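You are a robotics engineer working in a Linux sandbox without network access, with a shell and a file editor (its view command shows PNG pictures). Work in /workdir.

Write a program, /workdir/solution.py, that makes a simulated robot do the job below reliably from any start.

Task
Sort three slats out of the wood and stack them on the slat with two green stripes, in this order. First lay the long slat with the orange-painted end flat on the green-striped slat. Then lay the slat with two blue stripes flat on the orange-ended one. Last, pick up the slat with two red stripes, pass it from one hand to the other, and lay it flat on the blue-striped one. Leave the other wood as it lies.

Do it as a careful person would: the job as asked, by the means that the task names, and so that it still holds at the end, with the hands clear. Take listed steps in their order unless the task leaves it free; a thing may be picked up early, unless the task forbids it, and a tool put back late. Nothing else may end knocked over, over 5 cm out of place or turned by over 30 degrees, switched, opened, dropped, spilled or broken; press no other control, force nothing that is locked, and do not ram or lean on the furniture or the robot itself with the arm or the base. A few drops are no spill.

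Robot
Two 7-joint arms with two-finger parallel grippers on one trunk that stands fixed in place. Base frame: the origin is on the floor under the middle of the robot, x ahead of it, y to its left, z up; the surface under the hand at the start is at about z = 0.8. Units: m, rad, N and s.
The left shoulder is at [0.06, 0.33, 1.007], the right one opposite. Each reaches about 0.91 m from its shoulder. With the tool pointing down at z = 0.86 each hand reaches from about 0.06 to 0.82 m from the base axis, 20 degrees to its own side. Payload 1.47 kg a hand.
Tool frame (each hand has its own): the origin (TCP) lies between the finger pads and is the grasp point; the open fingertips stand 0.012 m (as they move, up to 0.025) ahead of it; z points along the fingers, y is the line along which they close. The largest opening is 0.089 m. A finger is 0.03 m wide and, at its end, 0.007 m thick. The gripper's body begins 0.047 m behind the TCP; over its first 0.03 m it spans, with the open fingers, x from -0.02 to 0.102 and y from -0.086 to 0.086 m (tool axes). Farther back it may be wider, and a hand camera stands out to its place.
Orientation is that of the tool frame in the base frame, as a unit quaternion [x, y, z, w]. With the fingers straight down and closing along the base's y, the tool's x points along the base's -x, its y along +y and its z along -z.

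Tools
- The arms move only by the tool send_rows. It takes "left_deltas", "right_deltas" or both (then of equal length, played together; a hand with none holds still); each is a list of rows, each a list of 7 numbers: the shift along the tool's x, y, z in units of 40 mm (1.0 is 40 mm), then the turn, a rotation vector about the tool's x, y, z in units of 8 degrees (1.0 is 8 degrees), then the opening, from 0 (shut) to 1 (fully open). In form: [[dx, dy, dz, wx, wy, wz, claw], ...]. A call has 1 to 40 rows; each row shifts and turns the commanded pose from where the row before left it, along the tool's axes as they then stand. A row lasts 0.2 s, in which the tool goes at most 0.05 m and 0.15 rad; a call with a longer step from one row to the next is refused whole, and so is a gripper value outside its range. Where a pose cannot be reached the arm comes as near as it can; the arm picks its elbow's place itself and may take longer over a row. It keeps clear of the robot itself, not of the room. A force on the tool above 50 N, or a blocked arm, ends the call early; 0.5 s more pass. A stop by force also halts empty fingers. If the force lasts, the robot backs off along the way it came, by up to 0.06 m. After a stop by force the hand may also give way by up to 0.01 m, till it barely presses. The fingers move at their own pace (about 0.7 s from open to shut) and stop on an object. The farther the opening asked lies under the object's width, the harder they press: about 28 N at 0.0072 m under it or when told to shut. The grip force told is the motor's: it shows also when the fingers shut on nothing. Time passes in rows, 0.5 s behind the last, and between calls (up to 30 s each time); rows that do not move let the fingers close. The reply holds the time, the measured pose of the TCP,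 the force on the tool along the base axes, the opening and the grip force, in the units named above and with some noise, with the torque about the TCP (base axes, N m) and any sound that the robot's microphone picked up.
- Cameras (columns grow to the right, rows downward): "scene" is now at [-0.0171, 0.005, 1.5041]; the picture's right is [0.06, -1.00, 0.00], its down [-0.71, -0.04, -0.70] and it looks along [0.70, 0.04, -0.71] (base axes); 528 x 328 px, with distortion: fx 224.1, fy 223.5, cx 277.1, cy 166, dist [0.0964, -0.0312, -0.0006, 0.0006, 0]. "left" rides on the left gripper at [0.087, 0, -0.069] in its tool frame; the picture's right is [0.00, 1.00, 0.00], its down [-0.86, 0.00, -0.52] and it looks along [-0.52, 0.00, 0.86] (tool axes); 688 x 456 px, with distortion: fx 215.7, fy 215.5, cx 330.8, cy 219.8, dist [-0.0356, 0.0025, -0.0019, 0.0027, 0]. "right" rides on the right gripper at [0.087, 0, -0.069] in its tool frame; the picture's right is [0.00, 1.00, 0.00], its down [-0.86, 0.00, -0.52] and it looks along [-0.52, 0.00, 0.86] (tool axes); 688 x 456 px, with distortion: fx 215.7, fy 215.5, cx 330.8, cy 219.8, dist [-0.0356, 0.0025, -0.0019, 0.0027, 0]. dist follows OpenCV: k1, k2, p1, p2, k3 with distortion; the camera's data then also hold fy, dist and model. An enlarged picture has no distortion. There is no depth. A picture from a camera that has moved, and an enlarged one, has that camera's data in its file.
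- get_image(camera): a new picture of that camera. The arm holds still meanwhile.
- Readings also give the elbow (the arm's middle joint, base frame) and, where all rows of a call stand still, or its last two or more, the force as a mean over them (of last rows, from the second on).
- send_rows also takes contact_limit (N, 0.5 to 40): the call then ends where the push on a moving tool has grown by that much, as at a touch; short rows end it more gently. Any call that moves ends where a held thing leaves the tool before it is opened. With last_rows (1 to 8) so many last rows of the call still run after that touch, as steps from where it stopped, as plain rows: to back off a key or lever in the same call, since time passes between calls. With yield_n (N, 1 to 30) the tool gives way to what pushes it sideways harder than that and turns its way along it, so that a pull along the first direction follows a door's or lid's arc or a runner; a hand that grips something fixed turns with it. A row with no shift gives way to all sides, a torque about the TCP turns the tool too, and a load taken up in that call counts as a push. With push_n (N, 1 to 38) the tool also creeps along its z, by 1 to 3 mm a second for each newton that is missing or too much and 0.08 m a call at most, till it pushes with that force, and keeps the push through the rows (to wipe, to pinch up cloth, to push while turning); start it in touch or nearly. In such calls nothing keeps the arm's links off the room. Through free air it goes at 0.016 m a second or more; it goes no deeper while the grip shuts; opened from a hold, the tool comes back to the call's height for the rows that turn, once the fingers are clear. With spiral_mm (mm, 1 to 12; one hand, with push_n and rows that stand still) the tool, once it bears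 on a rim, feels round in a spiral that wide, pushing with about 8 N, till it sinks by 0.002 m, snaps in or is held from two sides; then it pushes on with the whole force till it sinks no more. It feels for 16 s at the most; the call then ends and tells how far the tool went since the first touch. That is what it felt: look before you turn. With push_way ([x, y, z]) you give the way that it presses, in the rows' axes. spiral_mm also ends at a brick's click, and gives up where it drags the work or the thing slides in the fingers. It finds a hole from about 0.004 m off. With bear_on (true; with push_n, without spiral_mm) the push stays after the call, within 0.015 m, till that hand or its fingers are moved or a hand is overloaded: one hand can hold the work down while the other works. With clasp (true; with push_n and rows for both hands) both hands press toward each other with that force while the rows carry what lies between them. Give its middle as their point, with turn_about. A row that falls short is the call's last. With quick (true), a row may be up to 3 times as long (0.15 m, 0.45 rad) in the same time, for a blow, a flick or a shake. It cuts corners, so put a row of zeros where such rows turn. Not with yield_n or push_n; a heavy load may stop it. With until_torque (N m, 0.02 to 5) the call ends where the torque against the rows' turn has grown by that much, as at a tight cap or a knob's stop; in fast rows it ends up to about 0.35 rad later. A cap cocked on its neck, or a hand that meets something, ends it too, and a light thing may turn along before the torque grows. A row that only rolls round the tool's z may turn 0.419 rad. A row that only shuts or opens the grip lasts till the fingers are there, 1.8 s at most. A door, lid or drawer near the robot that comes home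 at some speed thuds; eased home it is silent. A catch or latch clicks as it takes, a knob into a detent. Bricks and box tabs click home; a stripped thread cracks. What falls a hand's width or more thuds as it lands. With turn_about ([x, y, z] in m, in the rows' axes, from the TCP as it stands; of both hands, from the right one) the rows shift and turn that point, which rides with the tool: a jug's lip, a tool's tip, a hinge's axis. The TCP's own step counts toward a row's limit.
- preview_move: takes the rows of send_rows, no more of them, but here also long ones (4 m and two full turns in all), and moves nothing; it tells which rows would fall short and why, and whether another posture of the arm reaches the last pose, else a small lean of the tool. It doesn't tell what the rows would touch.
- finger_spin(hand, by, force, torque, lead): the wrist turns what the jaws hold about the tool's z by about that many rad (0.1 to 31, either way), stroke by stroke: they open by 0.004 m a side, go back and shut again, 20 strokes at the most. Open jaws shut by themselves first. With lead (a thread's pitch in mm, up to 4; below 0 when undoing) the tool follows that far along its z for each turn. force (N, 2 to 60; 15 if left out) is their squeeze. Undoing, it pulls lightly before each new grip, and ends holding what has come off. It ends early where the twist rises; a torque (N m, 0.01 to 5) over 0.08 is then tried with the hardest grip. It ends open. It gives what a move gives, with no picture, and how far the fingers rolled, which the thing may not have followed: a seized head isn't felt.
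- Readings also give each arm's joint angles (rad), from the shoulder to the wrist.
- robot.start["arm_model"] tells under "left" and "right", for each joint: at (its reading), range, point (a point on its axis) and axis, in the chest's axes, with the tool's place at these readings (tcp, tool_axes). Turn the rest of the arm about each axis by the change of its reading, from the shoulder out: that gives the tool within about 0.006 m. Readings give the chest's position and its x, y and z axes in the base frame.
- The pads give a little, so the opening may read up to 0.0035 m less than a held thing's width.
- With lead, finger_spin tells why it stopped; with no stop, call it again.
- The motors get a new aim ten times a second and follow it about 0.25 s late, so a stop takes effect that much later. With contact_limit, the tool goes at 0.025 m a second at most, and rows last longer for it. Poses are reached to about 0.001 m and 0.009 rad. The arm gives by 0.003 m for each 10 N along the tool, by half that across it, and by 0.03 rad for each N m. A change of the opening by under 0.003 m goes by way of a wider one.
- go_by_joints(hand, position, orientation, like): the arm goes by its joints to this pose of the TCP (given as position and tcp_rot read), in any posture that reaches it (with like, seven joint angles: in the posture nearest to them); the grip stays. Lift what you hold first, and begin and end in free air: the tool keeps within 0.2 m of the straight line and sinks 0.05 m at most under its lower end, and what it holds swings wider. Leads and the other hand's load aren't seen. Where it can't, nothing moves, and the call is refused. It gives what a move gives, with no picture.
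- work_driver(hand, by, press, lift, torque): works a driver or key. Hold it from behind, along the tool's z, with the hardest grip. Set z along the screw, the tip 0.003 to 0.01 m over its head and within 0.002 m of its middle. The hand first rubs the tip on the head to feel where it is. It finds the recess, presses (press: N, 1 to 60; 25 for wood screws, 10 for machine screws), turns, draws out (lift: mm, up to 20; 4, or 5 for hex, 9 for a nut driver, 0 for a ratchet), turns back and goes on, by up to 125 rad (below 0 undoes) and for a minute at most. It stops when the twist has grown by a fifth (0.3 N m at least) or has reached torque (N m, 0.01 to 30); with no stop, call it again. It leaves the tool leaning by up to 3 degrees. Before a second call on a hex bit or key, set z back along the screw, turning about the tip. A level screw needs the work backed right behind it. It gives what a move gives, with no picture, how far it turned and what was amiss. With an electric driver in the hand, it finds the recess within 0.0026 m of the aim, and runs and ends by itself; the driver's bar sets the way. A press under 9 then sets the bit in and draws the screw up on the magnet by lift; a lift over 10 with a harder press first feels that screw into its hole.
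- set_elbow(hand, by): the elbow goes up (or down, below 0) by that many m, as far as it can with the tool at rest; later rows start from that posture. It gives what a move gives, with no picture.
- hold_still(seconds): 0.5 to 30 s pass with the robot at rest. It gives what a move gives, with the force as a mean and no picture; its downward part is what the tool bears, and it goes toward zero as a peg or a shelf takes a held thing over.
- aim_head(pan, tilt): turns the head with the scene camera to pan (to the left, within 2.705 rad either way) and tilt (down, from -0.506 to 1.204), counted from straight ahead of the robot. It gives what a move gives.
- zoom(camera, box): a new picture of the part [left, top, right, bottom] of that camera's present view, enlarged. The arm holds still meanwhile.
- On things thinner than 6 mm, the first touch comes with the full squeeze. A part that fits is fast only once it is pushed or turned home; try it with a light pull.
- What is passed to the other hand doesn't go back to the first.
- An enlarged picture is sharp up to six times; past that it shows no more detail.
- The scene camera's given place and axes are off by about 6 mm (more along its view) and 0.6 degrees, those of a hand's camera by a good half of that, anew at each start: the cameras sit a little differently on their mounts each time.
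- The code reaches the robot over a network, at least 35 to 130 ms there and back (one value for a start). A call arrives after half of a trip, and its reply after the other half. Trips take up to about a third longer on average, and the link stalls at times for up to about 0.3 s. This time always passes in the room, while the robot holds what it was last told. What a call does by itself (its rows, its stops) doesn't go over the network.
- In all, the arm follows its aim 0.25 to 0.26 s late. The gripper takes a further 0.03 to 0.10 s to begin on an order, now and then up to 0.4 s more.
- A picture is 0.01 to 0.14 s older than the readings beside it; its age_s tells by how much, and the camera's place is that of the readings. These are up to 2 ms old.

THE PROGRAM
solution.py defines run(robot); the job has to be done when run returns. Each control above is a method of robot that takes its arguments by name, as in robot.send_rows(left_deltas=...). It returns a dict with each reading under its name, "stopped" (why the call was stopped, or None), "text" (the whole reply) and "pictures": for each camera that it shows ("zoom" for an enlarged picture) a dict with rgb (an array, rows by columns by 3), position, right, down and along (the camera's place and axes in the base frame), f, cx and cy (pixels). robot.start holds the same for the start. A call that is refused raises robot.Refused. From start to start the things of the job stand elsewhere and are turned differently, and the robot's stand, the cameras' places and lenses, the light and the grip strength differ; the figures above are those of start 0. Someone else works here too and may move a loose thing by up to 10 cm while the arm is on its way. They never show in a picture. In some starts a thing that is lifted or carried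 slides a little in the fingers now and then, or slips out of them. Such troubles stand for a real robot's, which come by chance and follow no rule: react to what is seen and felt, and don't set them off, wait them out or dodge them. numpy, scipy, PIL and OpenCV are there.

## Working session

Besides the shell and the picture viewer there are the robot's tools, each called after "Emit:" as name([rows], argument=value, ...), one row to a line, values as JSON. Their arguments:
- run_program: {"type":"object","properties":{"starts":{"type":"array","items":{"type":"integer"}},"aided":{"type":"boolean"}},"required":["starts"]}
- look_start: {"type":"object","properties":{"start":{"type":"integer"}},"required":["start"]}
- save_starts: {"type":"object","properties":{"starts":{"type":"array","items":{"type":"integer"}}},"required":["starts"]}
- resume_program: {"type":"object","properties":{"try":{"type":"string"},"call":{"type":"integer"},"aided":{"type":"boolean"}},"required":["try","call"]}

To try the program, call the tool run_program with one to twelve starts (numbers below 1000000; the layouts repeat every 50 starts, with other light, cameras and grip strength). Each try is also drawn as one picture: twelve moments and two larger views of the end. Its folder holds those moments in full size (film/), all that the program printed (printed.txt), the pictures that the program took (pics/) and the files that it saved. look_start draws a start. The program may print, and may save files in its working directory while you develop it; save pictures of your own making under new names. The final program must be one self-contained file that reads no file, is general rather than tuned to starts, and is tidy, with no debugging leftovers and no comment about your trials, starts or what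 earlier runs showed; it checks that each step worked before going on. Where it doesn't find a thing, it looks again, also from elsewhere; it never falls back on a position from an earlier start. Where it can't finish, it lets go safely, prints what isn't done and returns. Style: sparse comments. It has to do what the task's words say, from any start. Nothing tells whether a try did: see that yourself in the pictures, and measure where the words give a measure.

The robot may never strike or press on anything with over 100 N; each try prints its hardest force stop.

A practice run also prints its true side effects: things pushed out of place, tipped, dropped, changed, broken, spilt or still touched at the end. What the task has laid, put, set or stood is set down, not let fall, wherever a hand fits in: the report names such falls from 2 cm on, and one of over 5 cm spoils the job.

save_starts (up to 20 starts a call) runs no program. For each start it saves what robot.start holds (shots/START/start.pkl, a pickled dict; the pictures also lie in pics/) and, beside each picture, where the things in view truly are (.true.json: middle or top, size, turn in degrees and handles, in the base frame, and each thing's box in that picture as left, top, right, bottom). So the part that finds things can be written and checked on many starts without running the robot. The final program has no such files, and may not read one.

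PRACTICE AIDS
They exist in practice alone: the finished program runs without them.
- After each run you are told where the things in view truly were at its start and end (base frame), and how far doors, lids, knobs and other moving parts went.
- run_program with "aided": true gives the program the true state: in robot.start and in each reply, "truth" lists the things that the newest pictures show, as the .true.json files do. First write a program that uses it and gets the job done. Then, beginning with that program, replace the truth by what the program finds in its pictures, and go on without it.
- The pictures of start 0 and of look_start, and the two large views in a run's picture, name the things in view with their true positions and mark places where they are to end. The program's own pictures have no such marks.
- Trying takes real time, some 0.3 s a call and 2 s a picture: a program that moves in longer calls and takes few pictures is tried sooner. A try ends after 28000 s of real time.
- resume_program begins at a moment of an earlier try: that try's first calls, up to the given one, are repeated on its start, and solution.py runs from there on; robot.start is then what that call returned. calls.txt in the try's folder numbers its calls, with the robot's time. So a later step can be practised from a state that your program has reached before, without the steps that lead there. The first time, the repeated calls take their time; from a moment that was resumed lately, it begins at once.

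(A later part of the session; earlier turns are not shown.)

```bash
cd /workdir && ls && wc -l src/*.py && cat src/a_head.py src/c_robot.py
```

```text
base.py
build.sh
cmp.py
data.py
e1.py
e2.py
e3.py
e4.py
e5.py
e6.py
e7.py
ed.py
lg.sh
m.png
m2.png
mont.py
off.py
pass.sh
pics
pm.py
prog.py
proto.py
runs
s2.sh
shots
show.py
solution.py
src
src_v1
src_v2
src_v3
start0
summ.py
t_draw.py
t_find.py
t_gauge.py
t_id.py
t_roll.py
t_tilt.py
t_tilt2.py
t_track.py
vis.py
x_drop.py
x_look.py
x_probe.py
   99 src/a_head.py
  283 src/b_vision.py
  272 src/c_robot.py
  543 src/d_job.py
   50 src/z_dev.py
 1247 total
"""Stack the orange-ended, blue-striped and red-striped slats on the green-striped one."""
from contextlib import suppress
from dataclasses import dataclass, replace
from itertools import product

import cv2
import numpy as np
from scipy.optimize import least_squares
from scipy.spatial.transform import Rotation

TABLE = 0.8
THICK = 0.015
OPEN = 0.089
UP = np.array([0.0, 0.0, 1.0])
TOOL_DOWN = np.diag([-1.0, 1.0, -1.0])


@dataclass(frozen=True)
class Slat:
    name: str
    length: float
    width: float
    mark_at: float  # distance of the mark from the middle

    def corners(self, pose, margin=0.0):
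        signs = np.array([[1, 1], [1, -1], [-1, -1], [-1, 1]])
        return pose.p + signs * [self.length / 2 + margin, self.width / 2 + margin] @ pose.R[:, :2].T

    def sunk(self, pose):
        """How far this pose would put the slat into the table."""
        return max(0.0, TABLE + THICK * pose.R[2, 2] - self.corners(pose)[:, 2].min())


GREEN = Slat("green-striped slat", 0.360, 0.060, 0.140)
ORANGE = Slat("orange-ended slat", 0.553, 0.055, 0.280)
BLUE = Slat("blue-striped slat", 0.350, 0.057, 0.124)
RED = Slat("red-striped slat", 0.378, 0.073, 0.140)


@dataclass(frozen=True)
class Pose:
    """A frame. A slat's lies in the middle of its top face, with x toward the mark."""
    p: np.ndarray
    R: np.ndarray

    def __matmul__(self, other):
        return Pose(self.p + self.R @ other.p, self.R @ other.R)

    def inverse(self):
        return Pose(-self.R.T @ self.p, self.R.T)

    def shifted(self, by):
        return Pose(self.p + by, self.R)

    def local(self, x=0.0, y=0.0, z=0.0, turn=(0.0, 0.0, 0.0)):
        return self @ Pose(np.array([x, y, z], float), rotation(turn))

    @property
    def yaw(self):
        return np.arctan2(self.R[1, 0], self.R[0, 0])

    @property
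    def tilt(self):
        return np.arccos(min(1.0, abs(self.R[2, 2])))


SAME = Pose(np.zeros(3), np.eye(3))


def rotation(vector):
    return Rotation.from_rotvec(np.asarray(vector, float)).as_matrix()


def level(p, yaw):
    return Pose(np.asarray(p, float), rotation(UP * yaw))


def wrap(angle):
    return (angle + np.pi) % (2 * np.pi) - np.pi


def unit(v):
    return v / max(np.linalg.norm(v), 1e-9)


def flat(v):
    return v * [1.0, 1.0, 0.0]


def span(limit, step):
    n = int(round(limit / step))
    return np.arange(-n, n + 1) * step


def tip_ahead(opening):
    """How far the fingertips stand ahead of the TCP; their links swing forward as they shut."""
    return np.sqrt(0.055 ** 2 - (0.0355 - (OPEN - opening) / 2) ** 2) - 0.030


# ---------------------------------------------------------------- robot

class Setback(Exception):
    """A step did not work; the job goes on after a fresh look."""


class Failure(Exception):
    """The job cannot be finished."""


def tool_axes(yaw, lean=(0.0, 0.0, 0.0)):
    return rotation(lean) @ rotation(UP * yaw) @ TOOL_DOWN


def yaw_and_lean(R):
    axis = np.cross(-UP, R[:, 2])
    lean = unit(axis) * np.arctan2(np.linalg.norm(axis), -R[2, 2])
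    return Pose(np.zeros(3), rotation(-lean) @ R @ TOOL_DOWN).yaw, lean


@dataclass(frozen=True)
class Grip:
    """How a hand sits on a slat."""
    slat: Slat
    flip: float    # 0 or pi: which way round
    outset: float  # of the fingertips from the slat's middle, toward the hand's camera
    lean: float    # about the closing line; above 0 it raises the camera
    depth: float   # of the fingertips under the top face

    @property
    def clearance(self):
        """How high the slat is kept over the stack; one that is held off its middle may tip."""
        return min(0.025 + 0.25 * abs(self.outset), 0.042)

    def tool(self, pose):
        tips = pose.local(turn=UP * self.flip) @ Pose(np.array([-self.outset, 0, -self.depth]), TOOL_DOWN)
        return tips.local(turn=(0, self.lean, 0)).local(z=-tip_ahead(self.slat.width))

    def slat_pose(self, tool):
        return tool @ self.tool(level(np.zeros(3), 0)).inverse()

    def measured(self, tool, pose):
        tips = pose.local(turn=UP * self.flip).inverse() @ tool.local(z=tip_ahead(self.slat.width))
        return replace(self, outset=-tips.p[0], depth=-tips.p[2], lean=np.arctan2(-tips.R[0, 2], -tips.R[2, 2]))


class Rig:
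    """The robot, its latest readings and its head camera."""

    def __init__(self, robot):
        self.robot = robot
        self.readings = dict(robot.start)
        self.left, self.right = Arm(self, "left"), Arm(self, "right")
        self.arms = (self.left, self.right)
        self.pan, self.overview, self.scene_fix = None, None, SAME

    def call(self, control, **arguments):
        try:
            reply = getattr(self.robot, control)(**arguments)
        except self.robot.Refused as refusal:
            raise Setback(f"{control} was refused: {refusal}") from None
        self.readings.update(reply)
        return reply

    def aim(self, pan):
        if pan != self.pan:
            self.call("aim_head", pan=pan, tilt=0.85)
            self.overview = self.call("get_image", camera="scene")["pictures"]["scene"]
            self.pan = pan

    def scene(self, spot, radius=0.42):
        """An enlarged view of the table round this spot."""
        camera = self.overview
        x, y, depth = np.array([camera["right"], camera["down"], camera["along"]]) @ (spot - camera["position"])
        size = np.array(camera["rgb"].shape[1::-1], float)
        half = size / 2 * min(1.0, 2 * radius * camera["f"] / depth / size[0])
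        middle = np.clip(np.array([camera["cx"], camera["cy"]]) + camera["f"] * np.array([x, y]) / depth, half, size - half)
        box = [int(value) for value in np.r_[middle - half, middle + half]]
        picture = self.call("zoom", camera="scene", box=box)["pictures"]["zoom"]
        return View(picture, self.scene_fix, [part for arm in self.arms for part in arm.links()])


class Arm:
    REACH = 0.642   # from the shoulder to the wrist's middle
    CRUISE = 0.97   # least height of an empty hand on its way

    def __init__(self, rig, side):
        start = rig.readings
        self.rig, self.side, self.sign = rig, side, 1 if side == "left" else -1
        self.shoulder = np.add(start["chest position"], start["arm_model"][side]["point"][0])
        self.camera = self.tool.R.T @ (start["pictures"][side]["position"] - self.tool.p)
        self.camera_fix = SAME
        self.claw, self.grip, self.parked = 1.0, None, False

    def read(self, name):
        return self.rig.readings[f"{self.side}_{name}"]

    @property
    def tool(self):
        return Pose(np.array(self.read("position"), float), Rotation.from_quat(self.read("tcp_rot")).as_matrix())

    @property
    def load(self):
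        return self.grip.slat_pose(self.tool)

    def pinches(self, slat):
        return -0.005 < self.read("opening") - slat.width < 0.004

    def links(self):
        tool = self.tool
        ball = np.array([unit(np.array(v, float)) for v in product((-1, 0, 1), repeat=3)])
        wrist, elbow = tool.local(z=-0.23).p, np.array(self.read("elbow"))
        bars = [(tool.local(y=-0.045).p, tool.local(y=0.045).p, 0.024),
                (tool.local(z=-0.05).p, wrist, 0.05), (wrist, elbow, 0.08), (elbow, self.shoulder, 0.08)]
        return [np.vstack([a + ball * radius, b + ball * radius]) for a, b, radius in bars]

    def look(self):
        picture = self.rig.call("get_image", camera=self.side)["pictures"][self.side]
        tool, half, tip = self.tool, self.read("opening") / 2, tip_ahead(self.read("opening"))
        parts = [[(x, y, z) for x, z in ((0.033, -0.047), (-0.1, -0.047), (0.033, -0.075)) for y in (-0.1, 0.1)]]
        for side, rings in product((-1, 1), ([(0.0, 0.010, tip), (0.0, 0.018, tip - 0.045)],
                                             [(0.0, 0.024, tip - 0.035), (-0.02, 0.034, -0.05)])):
            parts.append([(x, side * (half + y), z) for x in (-0.017, 0.017) for *ys, z in rings for y in ys])
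        return View(picture, tool @ self.camera_fix @ tool.inverse(), [tool.p + np.array(part) @ tool.R.T for part in parts])

    def stretch(self, pose):
        flange = pose.local(z=-0.247).p - self.shoulder
        along = flange @ pose.R[:, 2]
        return np.hypot(along, np.linalg.norm(flange - along * pose.R[:, 2]) - 0.076)

    def reaches(self, pose, rise=0.0):
        return self.stretch(pose.shifted(UP * rise)) < self.REACH

    def pulled_in(self, pose):
        for _ in range(100):
            if self.reaches(pose):
                break
            pose = pose.shifted(0.004 * unit(flat(self.shoulder - pose.p)))
        return pose

    def _easy_yaw(self, p):
        """The yaw at which the wrist's last joint is in the middle of its range."""
        return np.arctan2(p[1] - self.shoulder[1], p[0] - self.shoulder[0]) - np.pi

    def _unwound_yaw(self, pose=None):
        if pose is None:
            pose, roll = self.tool, self.sign * self.read("joint angles")[6]
        else:
            roll = 0.0
        middle = self._easy_yaw(pose.p) + roll
        return middle + wrap(yaw_and_lean(pose.R)[0] - middle)

    def effort(self, pose, start=None):
        """A cost for turning the hand to this pose, high near the end of the wrist's range."""
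        yaw = self._unwound_yaw(pose)
        return 0.1 * abs(yaw - self._unwound_yaw(start)) + 1.5 * max(0.0, abs(yaw - self._easy_yaw(pose.p)) - 2.65)

    def rows(self, poses, step):
        rows, last, yaw0 = [], self.tool, self._unwound_yaw()
        for pose in poses:
            yaw1, lean0, lean1 = self._unwound_yaw(pose), yaw_and_lean(last.R)[1], yaw_and_lean(pose.R)[1]
            short_way = yaw0 + wrap(yaw1 - yaw0)
            if abs(short_way - self._easy_yaw(pose.p)) < np.pi + 0.3 and abs(short_way - yaw0) < 1.0:
                yaw1 = short_way
            turn = np.hypot(yaw1 - yaw0, np.linalg.norm(lean1 - lean0))
            count = int(max(np.linalg.norm(pose.p - last.p) / step, turn / (0.1 if self.grip else 0.135))) + 1
            shift, R = (pose.p - last.p) / count, last.R
            for share in np.arange(1, count + 1) / count:
                after = tool_axes(yaw0 + (yaw1 - yaw0) * share, lean0 + (lean1 - lean0) * share)
                twist = Rotation.from_matrix(R.T @ after).as_rotvec()
                rows.append(np.r_[R.T @ shift / 0.04, twist / np.radians(8), self.claw].tolist())
                R = after
            last, yaw0 = pose, yaw1
        return rows

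    def send(self, rows, **options):
        """Plays rows; gives True where a wanted touch ended them."""
        self.parked = False
        stopped = None
        while rows and not stopped:
            stopped = self.rig.call("send_rows", **{f"{self.side}_deltas": rows[:40]}, **options)["stopped"]
            rows = rows[40:]
            for arm in self.rig.arms:
                arm.check_load(stopped)
        if stopped and "contact_limit" not in options:
            raise Setback(f"the {self.side} arm was stopped: {stopped}")
        return bool(stopped)

    def check_load(self, stopped):
        if self.grip is None:
            return
        if stopped and "left the tool" in stopped:
            self.rig.call("hold_still", seconds=0.8)
        if self.read("opening") < self.grip.slat.width - 0.008:
            fallen, slat, self.grip = self.load, self.grip.slat, None
            raise Dropped(slat, fallen, self)

    def move(self, *poses, step=0.04, **options):
        return self.send(self.rows(poses, step), **options)

    def feel(self, pose, limit=3.0, step=0.002):
        return self.move(pose, step=step, contact_limit=limit)

    def settle(self, pose):
        """Goes gently to the pose and corrects what is left over; gives True where a touch came first."""
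        for _ in range(3):
            if self.feel(pose, limit=6.0, step=0.005):
                return True
            if np.linalg.norm(self.tool.p - pose.p) < 0.003:
                break
        if np.linalg.norm(self.tool.p - pose.p) > 0.007:
            raise Setback(f"the {self.side} hand did not get to its place")
        return False

    def travel(self, pose):
        def raised(low, height):
            return self.pulled_in(low.shifted(UP * max(0.0, height - low.p[2])))

        way = [raised(self.tool, self.CRUISE)] if self.tool.p[2] < self.CRUISE - 0.01 else []
        self.move(*way, raised(pose, self.CRUISE), self.pulled_in(pose))
        if self.swivel() > 0.35:
            self.rig.call("set_elbow", hand=self.side, by=0.15)

    def swivel(self):
        """How far the elbow has drifted sideways round the line from shoulder to wrist."""
        line = unit(self.tool.local(z=-0.247).p - self.shoulder)
        out = np.array(self.read("elbow")) - self.shoulder
        return np.arccos(np.clip(unit(np.cross(line, out)) @ unit(np.cross(line, UP)), -1, 1))

    def set_claw(self, claw):
        self.claw = claw
        self.send([[0, 0, 0, 0, 0, 0, claw]])

    def release(self):
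        self.grip = None
        self.set_claw(1.0)

    def park(self):
        if not self.parked:
            self.claw = 1.0
            spot = self.shoulder + [0.24, 0.27 * self.sign, 0.07]
            self.travel(Pose(spot, tool_axes(self._easy_yaw(spot) + 0.8 * self.sign)))
            if np.abs(self.read("joint angles")[:3]).max() > 1.8:
                with suppress(Setback):
                    self.rig.call("go_by_joints", hand=self.side, position=self.read("position"),
                                  orientation=self.read("tcp_rot"), like=self.rig.robot.start[f"{self.side}_joint angles"])
            self.parked = True

    def viewpoint(self, slat, pose, angle=0.26):
        """A pose from which the hand camera sees the whole slat across its picture."""
        sight = np.array([-np.sin(angle), 0, np.cos(angle)]) * (0.14 + 0.34 * slat.length)
        outward = unit(flat(pose.p - self.shoulder))
        options = []
        for side, lean in product((-1, 1), np.arange(0, 0.8, 0.1)):
            R = tool_axes(pose.yaw + side * np.pi / 2, np.cross(outward, UP) * lean)
            view = Pose(pose.p - R @ (sight + self.camera), R)
            beyond = max(0.0, self.stretch(view) - self.REACH + 0.01)
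            options.append((lean + self.effort(view) + 40 * beyond + 20 * max(0.0, 0.95 - view.p[2]), view))
        view = cheapest(options)
        return view.shifted(UP * max(0.0, 0.95 - view.p[2]))


class Dropped(Setback):
    def __init__(self, slat, pose, arm):
        super().__init__(f"the {slat.name} slipped out of the {arm.side} hand")
        self.slat, self.pose = slat, pose


def cheapest(options):
    return min(options, key=lambda option: option[0])[1]
```

```bash
cd /workdir && cat src/b_vision.py
```

```text
# ---------------------------------------------------------------- vision

@dataclass(frozen=True)
class Fit:
    pose: Pose
    sides: float  # share of the worse long edge that was found
    ends: int
    mark: float
    score: float

    @property
    def marked(self):
        return self.mark > 0.5

    def shows(self, slat, expected=False):
        """Whether this is the slat. The orange paint is often out of sight; then its length has to tell."""
        if self.marked:
            return self.ends >= 1 and (self.sides >= 0.6 or expected and self.score > 1.4)
        return slat is ORANGE and self.ends == 2 and (self.sides >= 0.75 or expected and self.score > 1.25)


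def box_mean(image, columns, rows):
    return cv2.blur(image, (int(columns) | 1, int(rows) | 1))


class View:
    """One picture, undistorted and in log colours, with the robot's parts (point clouds) masked out."""

    def __init__(self, picture, correction=SAME, parts=()):
        rgb = picture["rgb"].astype(np.float32)
        K = np.array([[picture["f"], 0, picture["cx"]],
                      [0, picture.get("fy", picture["f"]), picture["cy"]], [0, 0, 1.0]])
        seen = np.ones(rgb.shape[:2], np.float32)
        if picture.get("dist") is not None:
            pad, raw = 25, K.copy()
            K[:2, 2] += pad
            size = (rgb.shape[1] + 2 * pad, rgb.shape[0] + 2 * pad)
            maps = cv2.initUndistortRectifyMap(raw, np.array(picture["dist"], float), None, K, size, cv2.CV_32FC1)
            rgb = cv2.remap(rgb, *maps, cv2.INTER_CUBIC, borderMode=cv2.BORDER_REPLICATE).clip(0, 255)
            seen = cv2.remap(seen, *maps, cv2.INTER_NEAREST)
        axes = np.column_stack([picture["right"], picture["down"], picture["along"]])
        camera = correction @ Pose(np.array(picture["position"], float), axes)
        self.position, self.M = camera.p, K @ camera.R.T
        self.f = K[0, 0]
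        for part in parts:
            outline = self.project(part).clip(-1e4, 1e4)
            cv2.fillConvexPoly(seen, cv2.convexHull(outline.round().astype(np.int32)), 0)
        self.seen = cv2.erode(seen, np.ones((5, 5)), borderValue=0)
        self.log = np.log(rgb + 12)
        self.colours = self._colours()

    def _colours(self):
        """Masks of wood and of each paint, judged against the usual wood colour in this picture."""
        log = cv2.GaussianBlur(self.log, (0, 0), 0.6)
        warm = (log[..., 0] - log[..., 2] > 0.12) & (log.mean(2) > 4.7) & (self.seen > 0)
        wood = np.median(log[warm], axis=0) if warm.sum() > 200 else np.log([200, 180, 155])
        r, g, b = np.moveaxis(log - wood, 2, 0)
        masks = {"wood": b - r < 0.32,
                 GREEN: (g - r > 0.16) & (g - b > 0.06),
                 BLUE: (b - r > 0.35) & (r + b - 2 * g > 0.2) & (b > -0.35),
                 RED: (r - g > 0.27) & (g - b < 0.2) & (r > -0.6),
                 ORANGE: (r - g > 0.33) & (g - b > 0.4)}
        return {key: mask.astype(np.float32) * self.seen for key, mask in masks.items()}

    def project(self, points):
        q = (points - self.position) @ self.M.T
        return q[..., :2] / np.maximum(q[..., 2:], 1e-3)

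    def ray(self, pixel):
        return np.linalg.solve(self.M, [pixel[0], pixel[1], 1.0])

    def sample(self, image, centre, du, dv, nu, nv):
        """The image on the grid centre + i * du + j * dv, |i| <= nu, |j| <= nv, with rows along j."""
        H = self.M @ np.column_stack([du, dv, centre - nu * du - nv * dv - self.position])
        return cv2.warpPerspective(image, H, (2 * nu + 1, 2 * nv + 1),
                                   flags=cv2.INTER_LINEAR | cv2.WARP_INVERSE_MAP)

    def marks(self, slat):
        """Pixels of the biggest patches of this slat's paint that have wood around them."""
        paint = self.colours[slat]
        reach = max(3, int(0.02 * self.f / np.linalg.norm(self.position[2] - TABLE) / 1.3))
        joined = cv2.dilate(paint, np.ones((reach, reach))).astype(np.uint8)
        count, labels = cv2.connectedComponents(joined)
        found = []
        for label in range(1, count):
            region = labels == label
            rows, columns = np.nonzero(region & (paint > 0))
            if len(rows) < 10:
                continue
            pixel = np.array([columns.mean(), rows.mean()])
            ray = self.ray(pixel)
            if ray[2] > -0.1:
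                continue
            depth = (TABLE + THICK - self.position[2]) / ray[2]
            area = len(rows) * (depth / self.f) ** 2
            if 5e-5 < area < 2e-3 and self.colours["wood"][region & (paint == 0)].mean() > 0.5:
                found.append((area, pixel))
        return [pixel for _, pixel in sorted(found, key=lambda item: -item[0])[:6]]

    def find(self, slat):
        """Fits of the slat that begin at a patch of its paint, the best first."""
        fits = []
        for pixel in self.marks(slat):
            ray = self.ray(pixel)
            guesses = []
            for height, yaw in product(TABLE + THICK * np.arange(1, 7), np.arange(0, 2 * np.pi, 0.01 / slat.length)):
                mark = self.position + ray * (height - self.position[2]) / ray[2]
                guess = level(mark, yaw).local(x=-slat.mark_at)
                facing = slat is not ORANGE or ray @ guess.R[:, 0] < 0
                spine = self.sample(self.colours["wood"], guess.p, guess.R[:, 0] * slat.length / 40, UP, 16, 0)
                if facing and spine.mean() > 0.6:
                    guesses.append(guess)
            if guesses:
                fits.append(self.best(slat, guesses, 0.016, 0.010))
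        return sorted((fit for fit in fits if fit.marked or fit.shows(slat)), key=lambda fit: -fit.score)

    def track(self, slat, pose, along, across, turn=0.0, rise=0.0, pitch=0.0, roll=0.0, fixed=""):
        """The best fit within these distances and angles of the pose."""
        sight = unit(self.position - pose.p)
        sight, step = sight / max(sight[2], 0.3), 0.025 * np.linalg.norm(self.position - pose.p)
        guesses = []
        for yaw, nod, cant in product(span(turn, 0.008 / slat.length), span(pitch, 0.05), span(roll, 0.1)):
            R = rotation(UP * yaw) @ pose.R
            turned = Pose(pose.p, rotation(unit(np.cross(UP, R[:, 0])) * nod) @ R).local(turn=(cant, 0, 0))
            lowest = turned.shifted(sight * max(0.0, slat.sunk(turned.shifted(-UP * rise)) - 0.012))
            guesses += [lowest.shifted(sight * dz) for dz in span(rise, step)]
        return self.best(slat, guesses, along, across, fixed)

    def tilted(self, slat, fit):
        """The fit, or a clearly better one of the slat leaning on something."""
        for _ in range(3):
            pitched = self.track(slat, fit.pose, 0.05, 0.016, turn=0.04, rise=0.025, pitch=0.2)
            rolled = self.track(slat, fit.pose, 0.03, 0.024, turn=0.02, rise=0.025, roll=0.9)
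            other = max(pitched, rolled, key=lambda fit: fit.score)
            slight = fit.pose.tilt < 0.03 and other.pose.tilt < 0.15
            if other.score < fit.score + (0.16 if slight else 0.06):
                break
            fit = other
        return fit

    def clutter(self, slat, pose, cell, nu, nv):
        """Maps, in the slat's plane and axes, of the rims of other wood and of what is out of sight."""
        grid = (pose.p, pose.R[:, 0] * cell, pose.R[:, 1] * cell, nu, nv)
        log = cv2.GaussianBlur(self.sample(self.log, *grid), (0, 0), 0.7)
        seen = cv2.erode(self.sample(self.seen, *grid), np.ones((7, 7))) > 0.5
        warmth = log[..., 0] - log[..., 2]
        own = np.median(warmth[nv - 8:nv + 8, nu - 40:nu + 40])
        slope = np.hypot(cv2.Sobel(log, cv2.CV_32F, 1, 0, ksize=1), cv2.Sobel(log, cv2.CV_32F, 0, 1, ksize=1)).max(2)
        # The lamp's glare on the table can be as warm as wood, but has no sharp rim.
        rims = cv2.dilate(((slope > 0.2) & seen).astype(np.uint8), np.ones((9, 9))) * (warmth > own - 0.28) * seen
        eye = pose.R.T @ (self.position - pose.p)
        top = slat.corners(SAME, margin=0.004)[:, :2]
        corners = np.vstack([top, top + (eye[:2] - top) * THICK / (eye[2] + THICK)]) / cell + [nu, nv]
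        cv2.fillConvexPoly(rims, cv2.convexHull(corners.round().astype(np.int32)), 0)
        return rims.astype(np.float32), (~seen).astype(np.float32)

    def best(self, slat, guesses, along, across, fixed=""):
        """The best fit from these guesses; the letters of xyz, r(oll), p(itch) and (ya)w in fixed stay as guessed."""
        layers = np.dstack([self.seen, self.colours["wood"], self.colours[slat]])
        ranked = sorted((self._match(slat, layers, guess, along, across) for guess in guesses),
                        key=lambda match: -match[0])
        fits, tried = [], []
        for _, pose in ranked[:60]:
            if len(tried) < 5 and all(np.linalg.norm(pose.p - other.p) > 0.008 or abs(wrap(pose.yaw - other.yaw)) > 0.04
                                      for other in tried):
                tried.append(pose)
                pose, sides, ends = self._refine(slat, pose, fixed)
                unlikely = 0.4 * min(pose.tilt, 0.1) + 0.1 * pose.tilt + 0.1 * (slat.sunk(pose) / 0.012) ** 2
                score = self._match(slat, layers, pose, 0, 0)[0] + 0.3 * sides + 0.1 * ends - unlikely
                fits.append(Fit(pose, sides, ends, self._mark(slat, pose), score))
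        return max(fits, key=lambda fit: fit.score)

    def _match(self, slat, layers, pose, along, across):
        """Slide the slat's outline over the plane of the pose; gives the best score and its place."""
        a, b = int(slat.length / 0.004), int(slat.width / 0.004)
        du, dv = pose.R[:, 0] * slat.length / (2 * a), pose.R[:, 1] * slat.width / (2 * b)
        ru, rv = int(along / 0.002), int(across / 0.002)
        nu, nv = a + ru + 14, b + rv + 3
        log = self.sample(self.log, pose.p, du, dv, nu, nv)
        seen, wood, paint = cv2.split(self.sample(layers, pose.p, du, dv, nu, nv))
        seen = cv2.erode(seen, np.ones((3, 3)))

        def edges(dx, dy, columns, rows):
            step = box_mean(cv2.Sobel(log, cv2.CV_32F, dx, dy, ksize=1), columns, rows)
            energy = cv2.transform(step * step, np.full((1, 3), 1 / 3))
            return energy / (energy + 0.08 ** 2) * seen

        def at(image, i=0, j=0):
            return image[nv + j - rv:nv + j + rv + 1, nu + i - ru:nu + i + ru + 1]

        lengthwise, unseen = edges(0, 1, 11, 1), 1 - seen
        sides = box_mean(lengthwise + 0.45 * unseen, 2 * a, 1)
        ends = box_mean(edges(1, 0, 1, 7) + 0.45 * unseen, 1, 2 * b - 4)
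        flaws = box_mean(2 * lengthwise + 1.5 * (seen - wood - paint).clip(0) + 0.15 * unseen, 2 * a - 4, 2 * b - 6)
        mark = (box_mean(paint, 19, 2 * b) / 0.15).clip(0, 1)
        score = (0.5 * (at(sides, j=b) + at(sides, j=-b)) + 0.25 * (at(ends, a) + at(ends, -a))
                 - at(flaws) + 0.4 * at(mark, round(slat.mark_at / np.linalg.norm(du))))
        score = score - 1e-4 * (np.abs(np.arange(-ru, ru + 1)) + np.abs(np.arange(-rv, rv + 1))[:, None])
        j, i = np.unravel_index(score.argmax(), score.shape)
        return float(score[j, i]), pose.shifted((i - ru) * du + (j - rv) * dv)

    def _edge_points(self, slat, pose, window):
        """For each visible piece of the outline: its edge, its middle, and the nearby image edge if any."""
        half = np.array([slat.length, slat.width]) / 2
        height = abs((self.position - pose.p) @ pose.R[:, 2])
        pieces = []
        for axis, sign in product((1, 0), (-1, 1)):
            count = int(slat.length / np.clip(0.13 * height, 0.01, 0.028)) if axis else 2
            run, out = pose.R[:, 1 - axis], pose.R[:, axis] * sign
            size = 2 * (half[1 - axis] - 0.004) / count
            for k in range(count):
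                spot = np.zeros(3)
                spot[axis], spot[1 - axis] = sign * half[axis], (k - (count - 1) / 2) * size
                centre = pose.p + pose.R @ spot
                if (self.M @ (centre - self.position))[2] < 0.02:
                    continue
                start, ahead, aside = self.project(np.array([centre, centre + run * 1e-3, centre + out * 1e-3]))
                (x, y), (dx, dy) = unit(ahead - start), aside - start
                pixel = 1e-3 / max(abs(x * dy - y * dx), 0.05)
                step, n = pixel / 3, int(3 * max(window / pixel, 1.5)) + 3
                grid = (centre, run * size / 16, out * step, 8, n)
                if self.sample(self.seen, *grid).min() < 0.5:
                    continue
                profile = self.sample(self.log, *grid).mean(1)
                strength = np.sqrt(((profile[6:] - profile[:-6]) ** 2).mean(1))
                offsets = np.arange(3 - n, n - 2)
                peak = (strength * np.exp(-0.5 * (offsets / (n - 3)) ** 2)).argmax()
                near = slice(max(0, peak - 2), peak + 3)
                peak = near.start + strength[near].argmax()
                point = None
                if strength[peak] > 0.035 and 0 < peak < len(offsets) - 1:
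                    left, top, right = strength[peak - 1:peak + 2]
                    offset = offsets[peak] + np.clip(0.5 * (right - left) / max(2 * top - left - right, 1e-6), -1, 1)
                    point = centre + out * step * offset
                pieces.append((axis, sign, spot, point, pixel))
        return pieces

    def _refine(self, slat, start, fixed):
        stiffness = 1 / np.array([0.02, 0.02, 0.015, 0.02, 0.04, 0.1])
        stiffness[["xyzrpw".index(letter) for letter in fixed]] *= 300
        change, pose = np.zeros(6), start
        for window in (0.005, 0.003, 0.002):
            hits = [piece for piece in self._edge_points(slat, pose, window) if piece[3] is not None]
            if len(hits) < 5:
                break
            spots = np.array([piece[2] for piece in hits])
            runs = np.eye(3)[[1 - piece[0] for piece in hits]]
            rays = np.array([unit(piece[3] - self.position) for piece in hits])

            def misses(values):
                trial = start.local(*values[:3], turn=values[3:])
                normals = np.cross(trial.p + spots @ trial.R.T - self.position, runs @ trial.R.T)
                pixels = self.f * (normals * rays).sum(1) / np.linalg.norm(normals, axis=1) / 0.6
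                return np.r_[np.sign(pixels) * np.sqrt(np.log1p(pixels ** 2)), values * stiffness]

            change = least_squares(misses, change, x_scale=[1, 1, 1, 5, 5, 5], max_nfev=15).x
            pose = start.local(*change[:3], turn=change[3:])
        shares = {}
        for axis, sign, spot, point, pixel in self._edge_points(slat, pose, 0.002):
            close = point is not None and np.linalg.norm(point - pose.p - pose.R @ spot) < max(0.0012, pixel)
            shares.setdefault((axis, sign), []).append(close)
        sides = min(sum(shares.get((1, sign), [])) / max(4, len(shares.get((1, sign), []))) for sign in (-1, 1))
        return pose, sides, sum(any(shares.get((0, sign), [])) for sign in (-1, 1))

    def _mark(self, slat, pose):
        """How clearly the slat's own mark shows on this pose: a painted end face, or two stripes."""
        paint, across = self.colours[slat], pose.R[:, 1] * slat.width / 28
        if slat is ORANGE:
            face = pose.local(x=slat.length / 2, z=-THICK / 2)
            if (self.position - face.p) @ pose.R[:, 0] < 0.05:
                return 0.0
            return float(self.sample(paint, face.p, pose.R[:, 2] * 0.001, across, 5, 10).mean())
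        middle, best = pose.local(x=slat.mark_at).p, 0.0
        for slant in span(0.4, 0.2):
            slanted = across + pose.R[:, 0] * slant * slat.width / 28
            profile = self.sample(paint, middle, pose.R[:, 0] * 0.001, slanted, 36, 8).mean(0)
            for gap in range(14, 24, 2):
                for i in range(10, len(profile) - gap - 10):
                    bare = (profile[i - 10] + profile[i + gap // 2] + profile[i + gap + 10]) / 3
                    best = max(best, min(profile[i], profile[i + gap]) - bare)
        return float(best)
```

```bash
cd /workdir && sed -n 1,290p src/d_job.py
```

```text
# ---------------------------------------------------------------- job

ORDER = (GREEN, ORANGE, BLUE, RED)
BELOW = dict(zip(ORDER[1:], ORDER))
SEARCH_SPOTS = np.array([[x, y, TABLE + THICK] for x, y in
                         ((0.42, -0.1), (0.65, 0.4), (0.7, -0.38), (0.75, 0.0), (0.38, 0.4), (0.38, -0.55))])
GRIP_DEPTH = 0.0135   # on a lying slat
TAKING_DEPTH = 0.022  # on a slat that the other hand holds
TAKING_LEAN = -0.45
GIVING_OUTSET = 0.02  # the pads bear little twist, so both hands share the distance from the middle
HAND_GAP = 0.14       # between the hands' axes at the boxes on their backs
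LIFT = 0.04


def offsets(pose, other):
    """The other pose's middle in the axes of this one, and the angle between their lengths."""
    return level(pose.p, pose.yaw).R.T @ (other.p - pose.p), wrap(2 * (other.yaw - pose.yaw)) / 2


def at_height(pose, height):
    return level(flat(pose.p) + UP * height, pose.yaw)


def steadied(pose):
    """A tilt as small as the error of measurement counts as none."""
    return level(pose.p, pose.yaw) if pose.tilt < 0.045 else pose


class Job:
    def __init__(self, robot):
        self.rig = Rig(robot)
        self.where = {}               # each slat's last known pose
        self.origin = {}              # where each was first lifted from
        self.placed = {GREEN: None}   # where each was let go on the stack
        self.stack = []               # those that were then seen to lie well
        self.absent = {slat: [] for slat in ORDER}  # where each was looked for in vain
        self.doubted = set()
        self.giver, self.taker = self.rig.right, self.rig.left
        self.passed = False
        self.regrips = 0

    def do(self):
        unsure = list(ORDER)
        for _ in range(24):
            slat = ORDER[len(self.stack)]
            try:
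                self.put_down_loads()
                if unsure:
                    self.survey(unsure)
                if slat not in self.placed:
                    self.lay(slat)
                self.verify(slat)
                if len(self.stack) == len(ORDER):
                    return
            except Setback as setback:
                print(f"Trying again: {setback}.")
                if isinstance(setback, Dropped):
                    self.where[setback.slat] = at_height(setback.pose, max(setback.pose.p[2] - LIFT, TABLE + THICK))
                unsure += [other for other in ORDER[len(self.stack):ORDER.index(slat) + 1] if other not in unsure]
        raise Failure("too many setbacks")

    def finish(self):
        for step in (self.put_down_loads, self.rig.left.park, self.rig.right.park):
            for _ in range(2):
                try:
                    step()
                    break
                except Setback as setback:
                    print(f"While clearing the hands: {setback}.")

    # ------------------------------------------------------------ looking

    def survey(self, unsure):
        """Finds these slats, and strikes each from the list once there is a place to look at closely."""
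        for arm in reversed(self.rig.arms):
            arm.park()
        doubtful = {}
        for view, aimed_at in self.survey_views(unsure):
            for slat in list(unsure):
                fits = view.find(slat)
                if slat is aimed_at is ORANGE and not any(fit.shows(slat) for fit in fits):
                    fits.append(view.tilted(slat, view.track(slat, self.where[slat], 0.15, 0.15, turn=0.7, rise=0.03)))
                sure = next((fit.pose for fit in fits if fit.shows(slat)), None)
                for fit in fits:
                    tried = any(np.linalg.norm(fit.pose.p - p) < 0.03 for p in self.absent[slat])
                    if not tried and (fit.sides >= 0.6 if slat is ORANGE else fit.marked):
                        doubtful.setdefault(slat, fit.pose)
                if sure or (slat is aimed_at and slat in doubtful):
                    self.where[slat] = sure or doubtful[slat]
                    unsure.remove(slat)
            if not unsure:
                break
        self.rig.aim(0.0)
        for slat in list(unsure):
            if slat not in doubtful:
                raise Failure(f"the {slat.name} is nowhere to be seen")
            self.where[slat] = doubtful[slat]
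            unsure.remove(slat)

    def survey_views(self, unsure):
        """Views where the slats were last, then of the whole table, then with the head turned, then by hand."""
        rig = self.rig
        rig.aim(0.0)
        for slat in [slat for slat in unsure if slat in self.where]:
            yield rig.scene(self.where[slat].p), slat
        for spot in SEARCH_SPOTS:
            yield rig.scene(spot), None
        for pan in (0.7, -0.7):
            rig.aim(pan)
            for radius in (0.45, 0.8):
                yield rig.scene(np.array([radius * np.cos(pan * 1.3), radius * np.sin(pan * 1.3), TABLE])), None
        for spot, yaw in product(SEARCH_SPOTS, (0.0, np.pi / 2)):
            arm = rig.left if spot[1] >= 0 else rig.right
            self.clear_for(arm)
            arm.travel(arm.viewpoint(ORANGE, level(spot + UP * 0.05, yaw)))
            yield arm.look(), None

    def inspect(self, arm, slat):
        """Measures the slat with the hand camera, following it if it is not where it was."""
        self.clear_for(arm)
        angles = [0.26, -0.1, 0.5]
        for _ in range(4):
            guess = level(self.where[slat].p, self.where[slat].yaw)
            arm.travel(arm.viewpoint(slat, guess, angles[0]))
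            view = arm.look()
            fit = self.identify(view, slat, guess)
            if fit is None:
                angles.pop(0)
                if not angles:
                    break
                continue
            self.where[slat] = steadied(fit.pose)
            shift, turn = offsets(guess, fit.pose)
            if np.linalg.norm(shift[:2]) < 0.045 and abs(turn) < 0.15:
                return view
        self.absent[slat].append(self.where[slat].p)
        raise Setback(f"the {slat.name} is not where it was seen")

    @staticmethod
    def identify(view, slat, guess):
        fit = view.tilted(slat, view.track(slat, guess, 0.05, 0.05, turn=0.08, rise=0.035, fixed="rp"))
        if fit.shows(slat, expected=True):
            return fit

        def wider():
            yield from view.find(slat)[:2]
            yield view.track(slat, guess, 0.07, 0.07, turn=0.12, rise=0.04, pitch=0.2)
            yield view.track(slat, guess, 0.05, 0.05, turn=0.04, rise=0.03, roll=0.9)

        return next((fit for fit in (view.tilted(slat, fit) for fit in wider()) if fit.shows(slat)), None)

    def confirm(self, arm, slat, keep_height=False):
        """A last look along the fingers; corrects small errors, and tells whether the slat is still there."""
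        pose = self.where[slat]
        fit = arm.look().track(slat, pose, 0.0, 0.012, turn=0.03, rise=0.007, fixed="xp")
        shift, turn = offsets(pose, fit.pose)
        if fit.sides < 0.55 or abs(shift[1]) > 0.012 or abs(shift[2]) > 0.016 or abs(turn) > 0.05:
            return False
        rise = 0.0 if keep_height else (fit.pose.p - pose.p) @ pose.R[:, 2]
        self.where[slat] = pose.local(y=shift[1], z=rise, turn=UP * turn)
        return True

    def verify(self, slat):
        """Looks at a slat of the stack from close by; one that does not lie well is to be laid again."""
        view = self.inspect(self.arm_for(slat), slat)
        seen = self.where[slat]
        if slat is GREEN:
            height = TABLE + THICK if seen.p[2] < TABLE + 2.3 * THICK else seen.p[2]
        else:
            let_go = level(self.placed[slat].p, self.placed[slat].yaw)
            fit = view.track(slat, let_go, 0.012, 0.006, turn=0.02, fixed="zrp")
            seen = fit.pose if fit.shows(slat, expected=True) else seen
            shift, turn = offsets(let_go, seen)
            if abs(shift[1]) < 0.008 and abs(turn) < 0.03 and seen.tilt < 0.15:
                self.where[slat] = let_go.local(x=shift[0], z=shift[2] / 2)
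            if not self.rests_on_base(slat):
                print(f"The {slat.name} does not lie well; laying it again.")
                del self.placed[slat]
                return
            print(f"The {slat.name} lies on the {BELOW[slat].name}.")
            height = self.goal(slat).p[2]
        self.where[slat] = at_height(self.where[slat], height)
        self.stack.append(slat)
        if slat is not RED:
            self.align_scene(slat)

    def rests_on_base(self, slat, slack=1.0):
        if slat is GREEN:
            return True
        pose = self.where[slat]
        shift, turn = offsets(self.goal(slat), pose)
        near = (np.abs(shift) < [0.025 * slack, 0.011 * slack, 0.009]).all()
        return near and abs(turn) < 0.08 * slack and pose.tilt < 0.06

    def align_scene(self, slat):
        """Takes out the head camera's error at the stack, by a slat whose place is known."""
        pose = self.where[slat]
        fit = self.rig.scene(pose.p).track(slat, pose, 0.04, 0.04, turn=0.03, rise=0.02, fixed="rp")
        if fit.shows(slat, expected=True):
            self.rig.scene_fix = self.rig.scene_fix.shifted(pose.p - fit.pose.p)

    def check_base(self, base):
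        """Looks with the head camera whether the top of the stack is still there; else it is to be verified anew."""
        pose = self.where[base]
        view = self.rig.scene(pose.p)
        fit = view.track(base, pose, 0.012, 0.012, turn=0.03, fixed="zrp")
        found = fit.sides >= 0.6 and fit.ends >= 1 and (fit.marked or base is ORANGE)
        if not found:
            fit = view.track(base, pose, 0.12, 0.12, turn=0.6, fixed="zrp")
            found = fit.shows(base)
        shift, turn = offsets(pose, fit.pose)
        if found and (np.linalg.norm(shift) > 0.008 or abs(turn) > 0.035):
            self.where[base] = level(fit.pose.p, fit.pose.yaw)
        if not (self.rests_on_base(base, slack=1.4) and (found or base in self.doubted)):
            self.doubted.add(base)
            self.stack.remove(base)
            raise Setback(f"the {base.name} may have left its place")

    @staticmethod
    def align_camera(arm):
        """Takes out the hand camera's error by the slat that it has just gripped, whose place is known."""
        tool, load = arm.tool, arm.load
        if load.tilt < 0.03:
            fit = arm.look().track(arm.grip.slat, load, 0.0, 0.008, turn=0.02, rise=0.008, fixed="rp")
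            seen = fit.pose.local(x=(load.p - fit.pose.p) @ fit.pose.R[:, 0])
            if fit.sides >= 0.7 and np.linalg.norm(load.p - seen.p) < 0.011 and abs(offsets(load, seen)[1]) < 0.025:
                arm.camera_fix = tool.inverse() @ load @ seen.inverse() @ tool @ arm.camera_fix

    @staticmethod
    def gauge(arm):
        """Updates how deep and at what angle the slat sits in the fingers."""
        grip, view = arm.grip, arm.look()
        arm.check_load(None)
        guesses = [replace(grip, depth=depth, lean=grip.lean + tip).slat_pose(arm.tool)
                   for depth, tip in product(np.arange(grip.depth + 0.002, 0.0, -0.002), span(0.24, 0.04))]
        for across, fixed in ((0.0, "yrw"), (0.008, "r")):
            fit = view.best(grip.slat, guesses, 0.012, across, fixed)
            if fit.sides >= 0.6:
                arm.grip = replace(grip.measured(arm.tool, fit.pose), outset=grip.outset)
                return

    # ------------------------------------------------------------ planning

    def arm_for(self, slat):
        if slat is RED:
            return self.taker if self.passed else self.giver
        pose = self.where[slat]
        busy = [arm for arm in self.rig.arms if not arm.parked and slat in self.placed]
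        return min(busy or self.rig.arms, key=lambda arm: np.linalg.norm(pose.p - arm.shoulder))

    def clear_for(self, arm):
        for other in self.rig.arms:
            if other is not arm:
                other.park()

    def to_be_passed(self, slat):
        return slat is RED and not self.passed

    def goal(self, slat):
        base = self.where[BELOW[slat]]
        return level(base.p + UP * THICK, base.yaw)

    def stack_frame(self):
        """On the stack's top, with x to the left along it and y toward the robot."""
        top = self.where[self.stack[-1] if self.stack else GREEN]
        return level(top.p, top.yaw % np.pi)

    def waiting_place(self, slat):
        """Beyond the stack, on the side that the slat comes from; for the hand-over, within both hands' reach."""
        frame, origin = self.stack_frame(), self.origin.get(slat, self.where[slat])
        along = np.clip(offsets(frame, origin)[0][0], -0.12, 0.12)
        place = at_height(frame.local(x=along, y=-max(0.12, 0.45 - frame.p[0])), origin.p[2] + LIFT)
        if slat is RED:
            taking = self.taking_grip(Grip(slat, 0.0, GIVING_OUTSET, 0.0, GRIP_DEPTH))
            for _ in range(30):
                if not self.taker.reaches(taking.tool(place), 0.09):
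                    place = place.local(x=0.01)
        return place

    @staticmethod
    def oriented(arm, grip, pose, start=None):
        """(cost, pose): which way round the hand best brings its slat to this pose."""
        options = []
        for turned in (pose, pose.local(turn=UP * np.pi)):
            tool = grip.tool(turned)
            options.append((arm.effort(tool, start) + (0 if arm.reaches(tool, grip.clearance) else 10), turned))
        return min(options, key=lambda option: option[0])

    def passing_place(self, grip):
        """The waiting place, with the giver's camera pointing away from the taker."""
```

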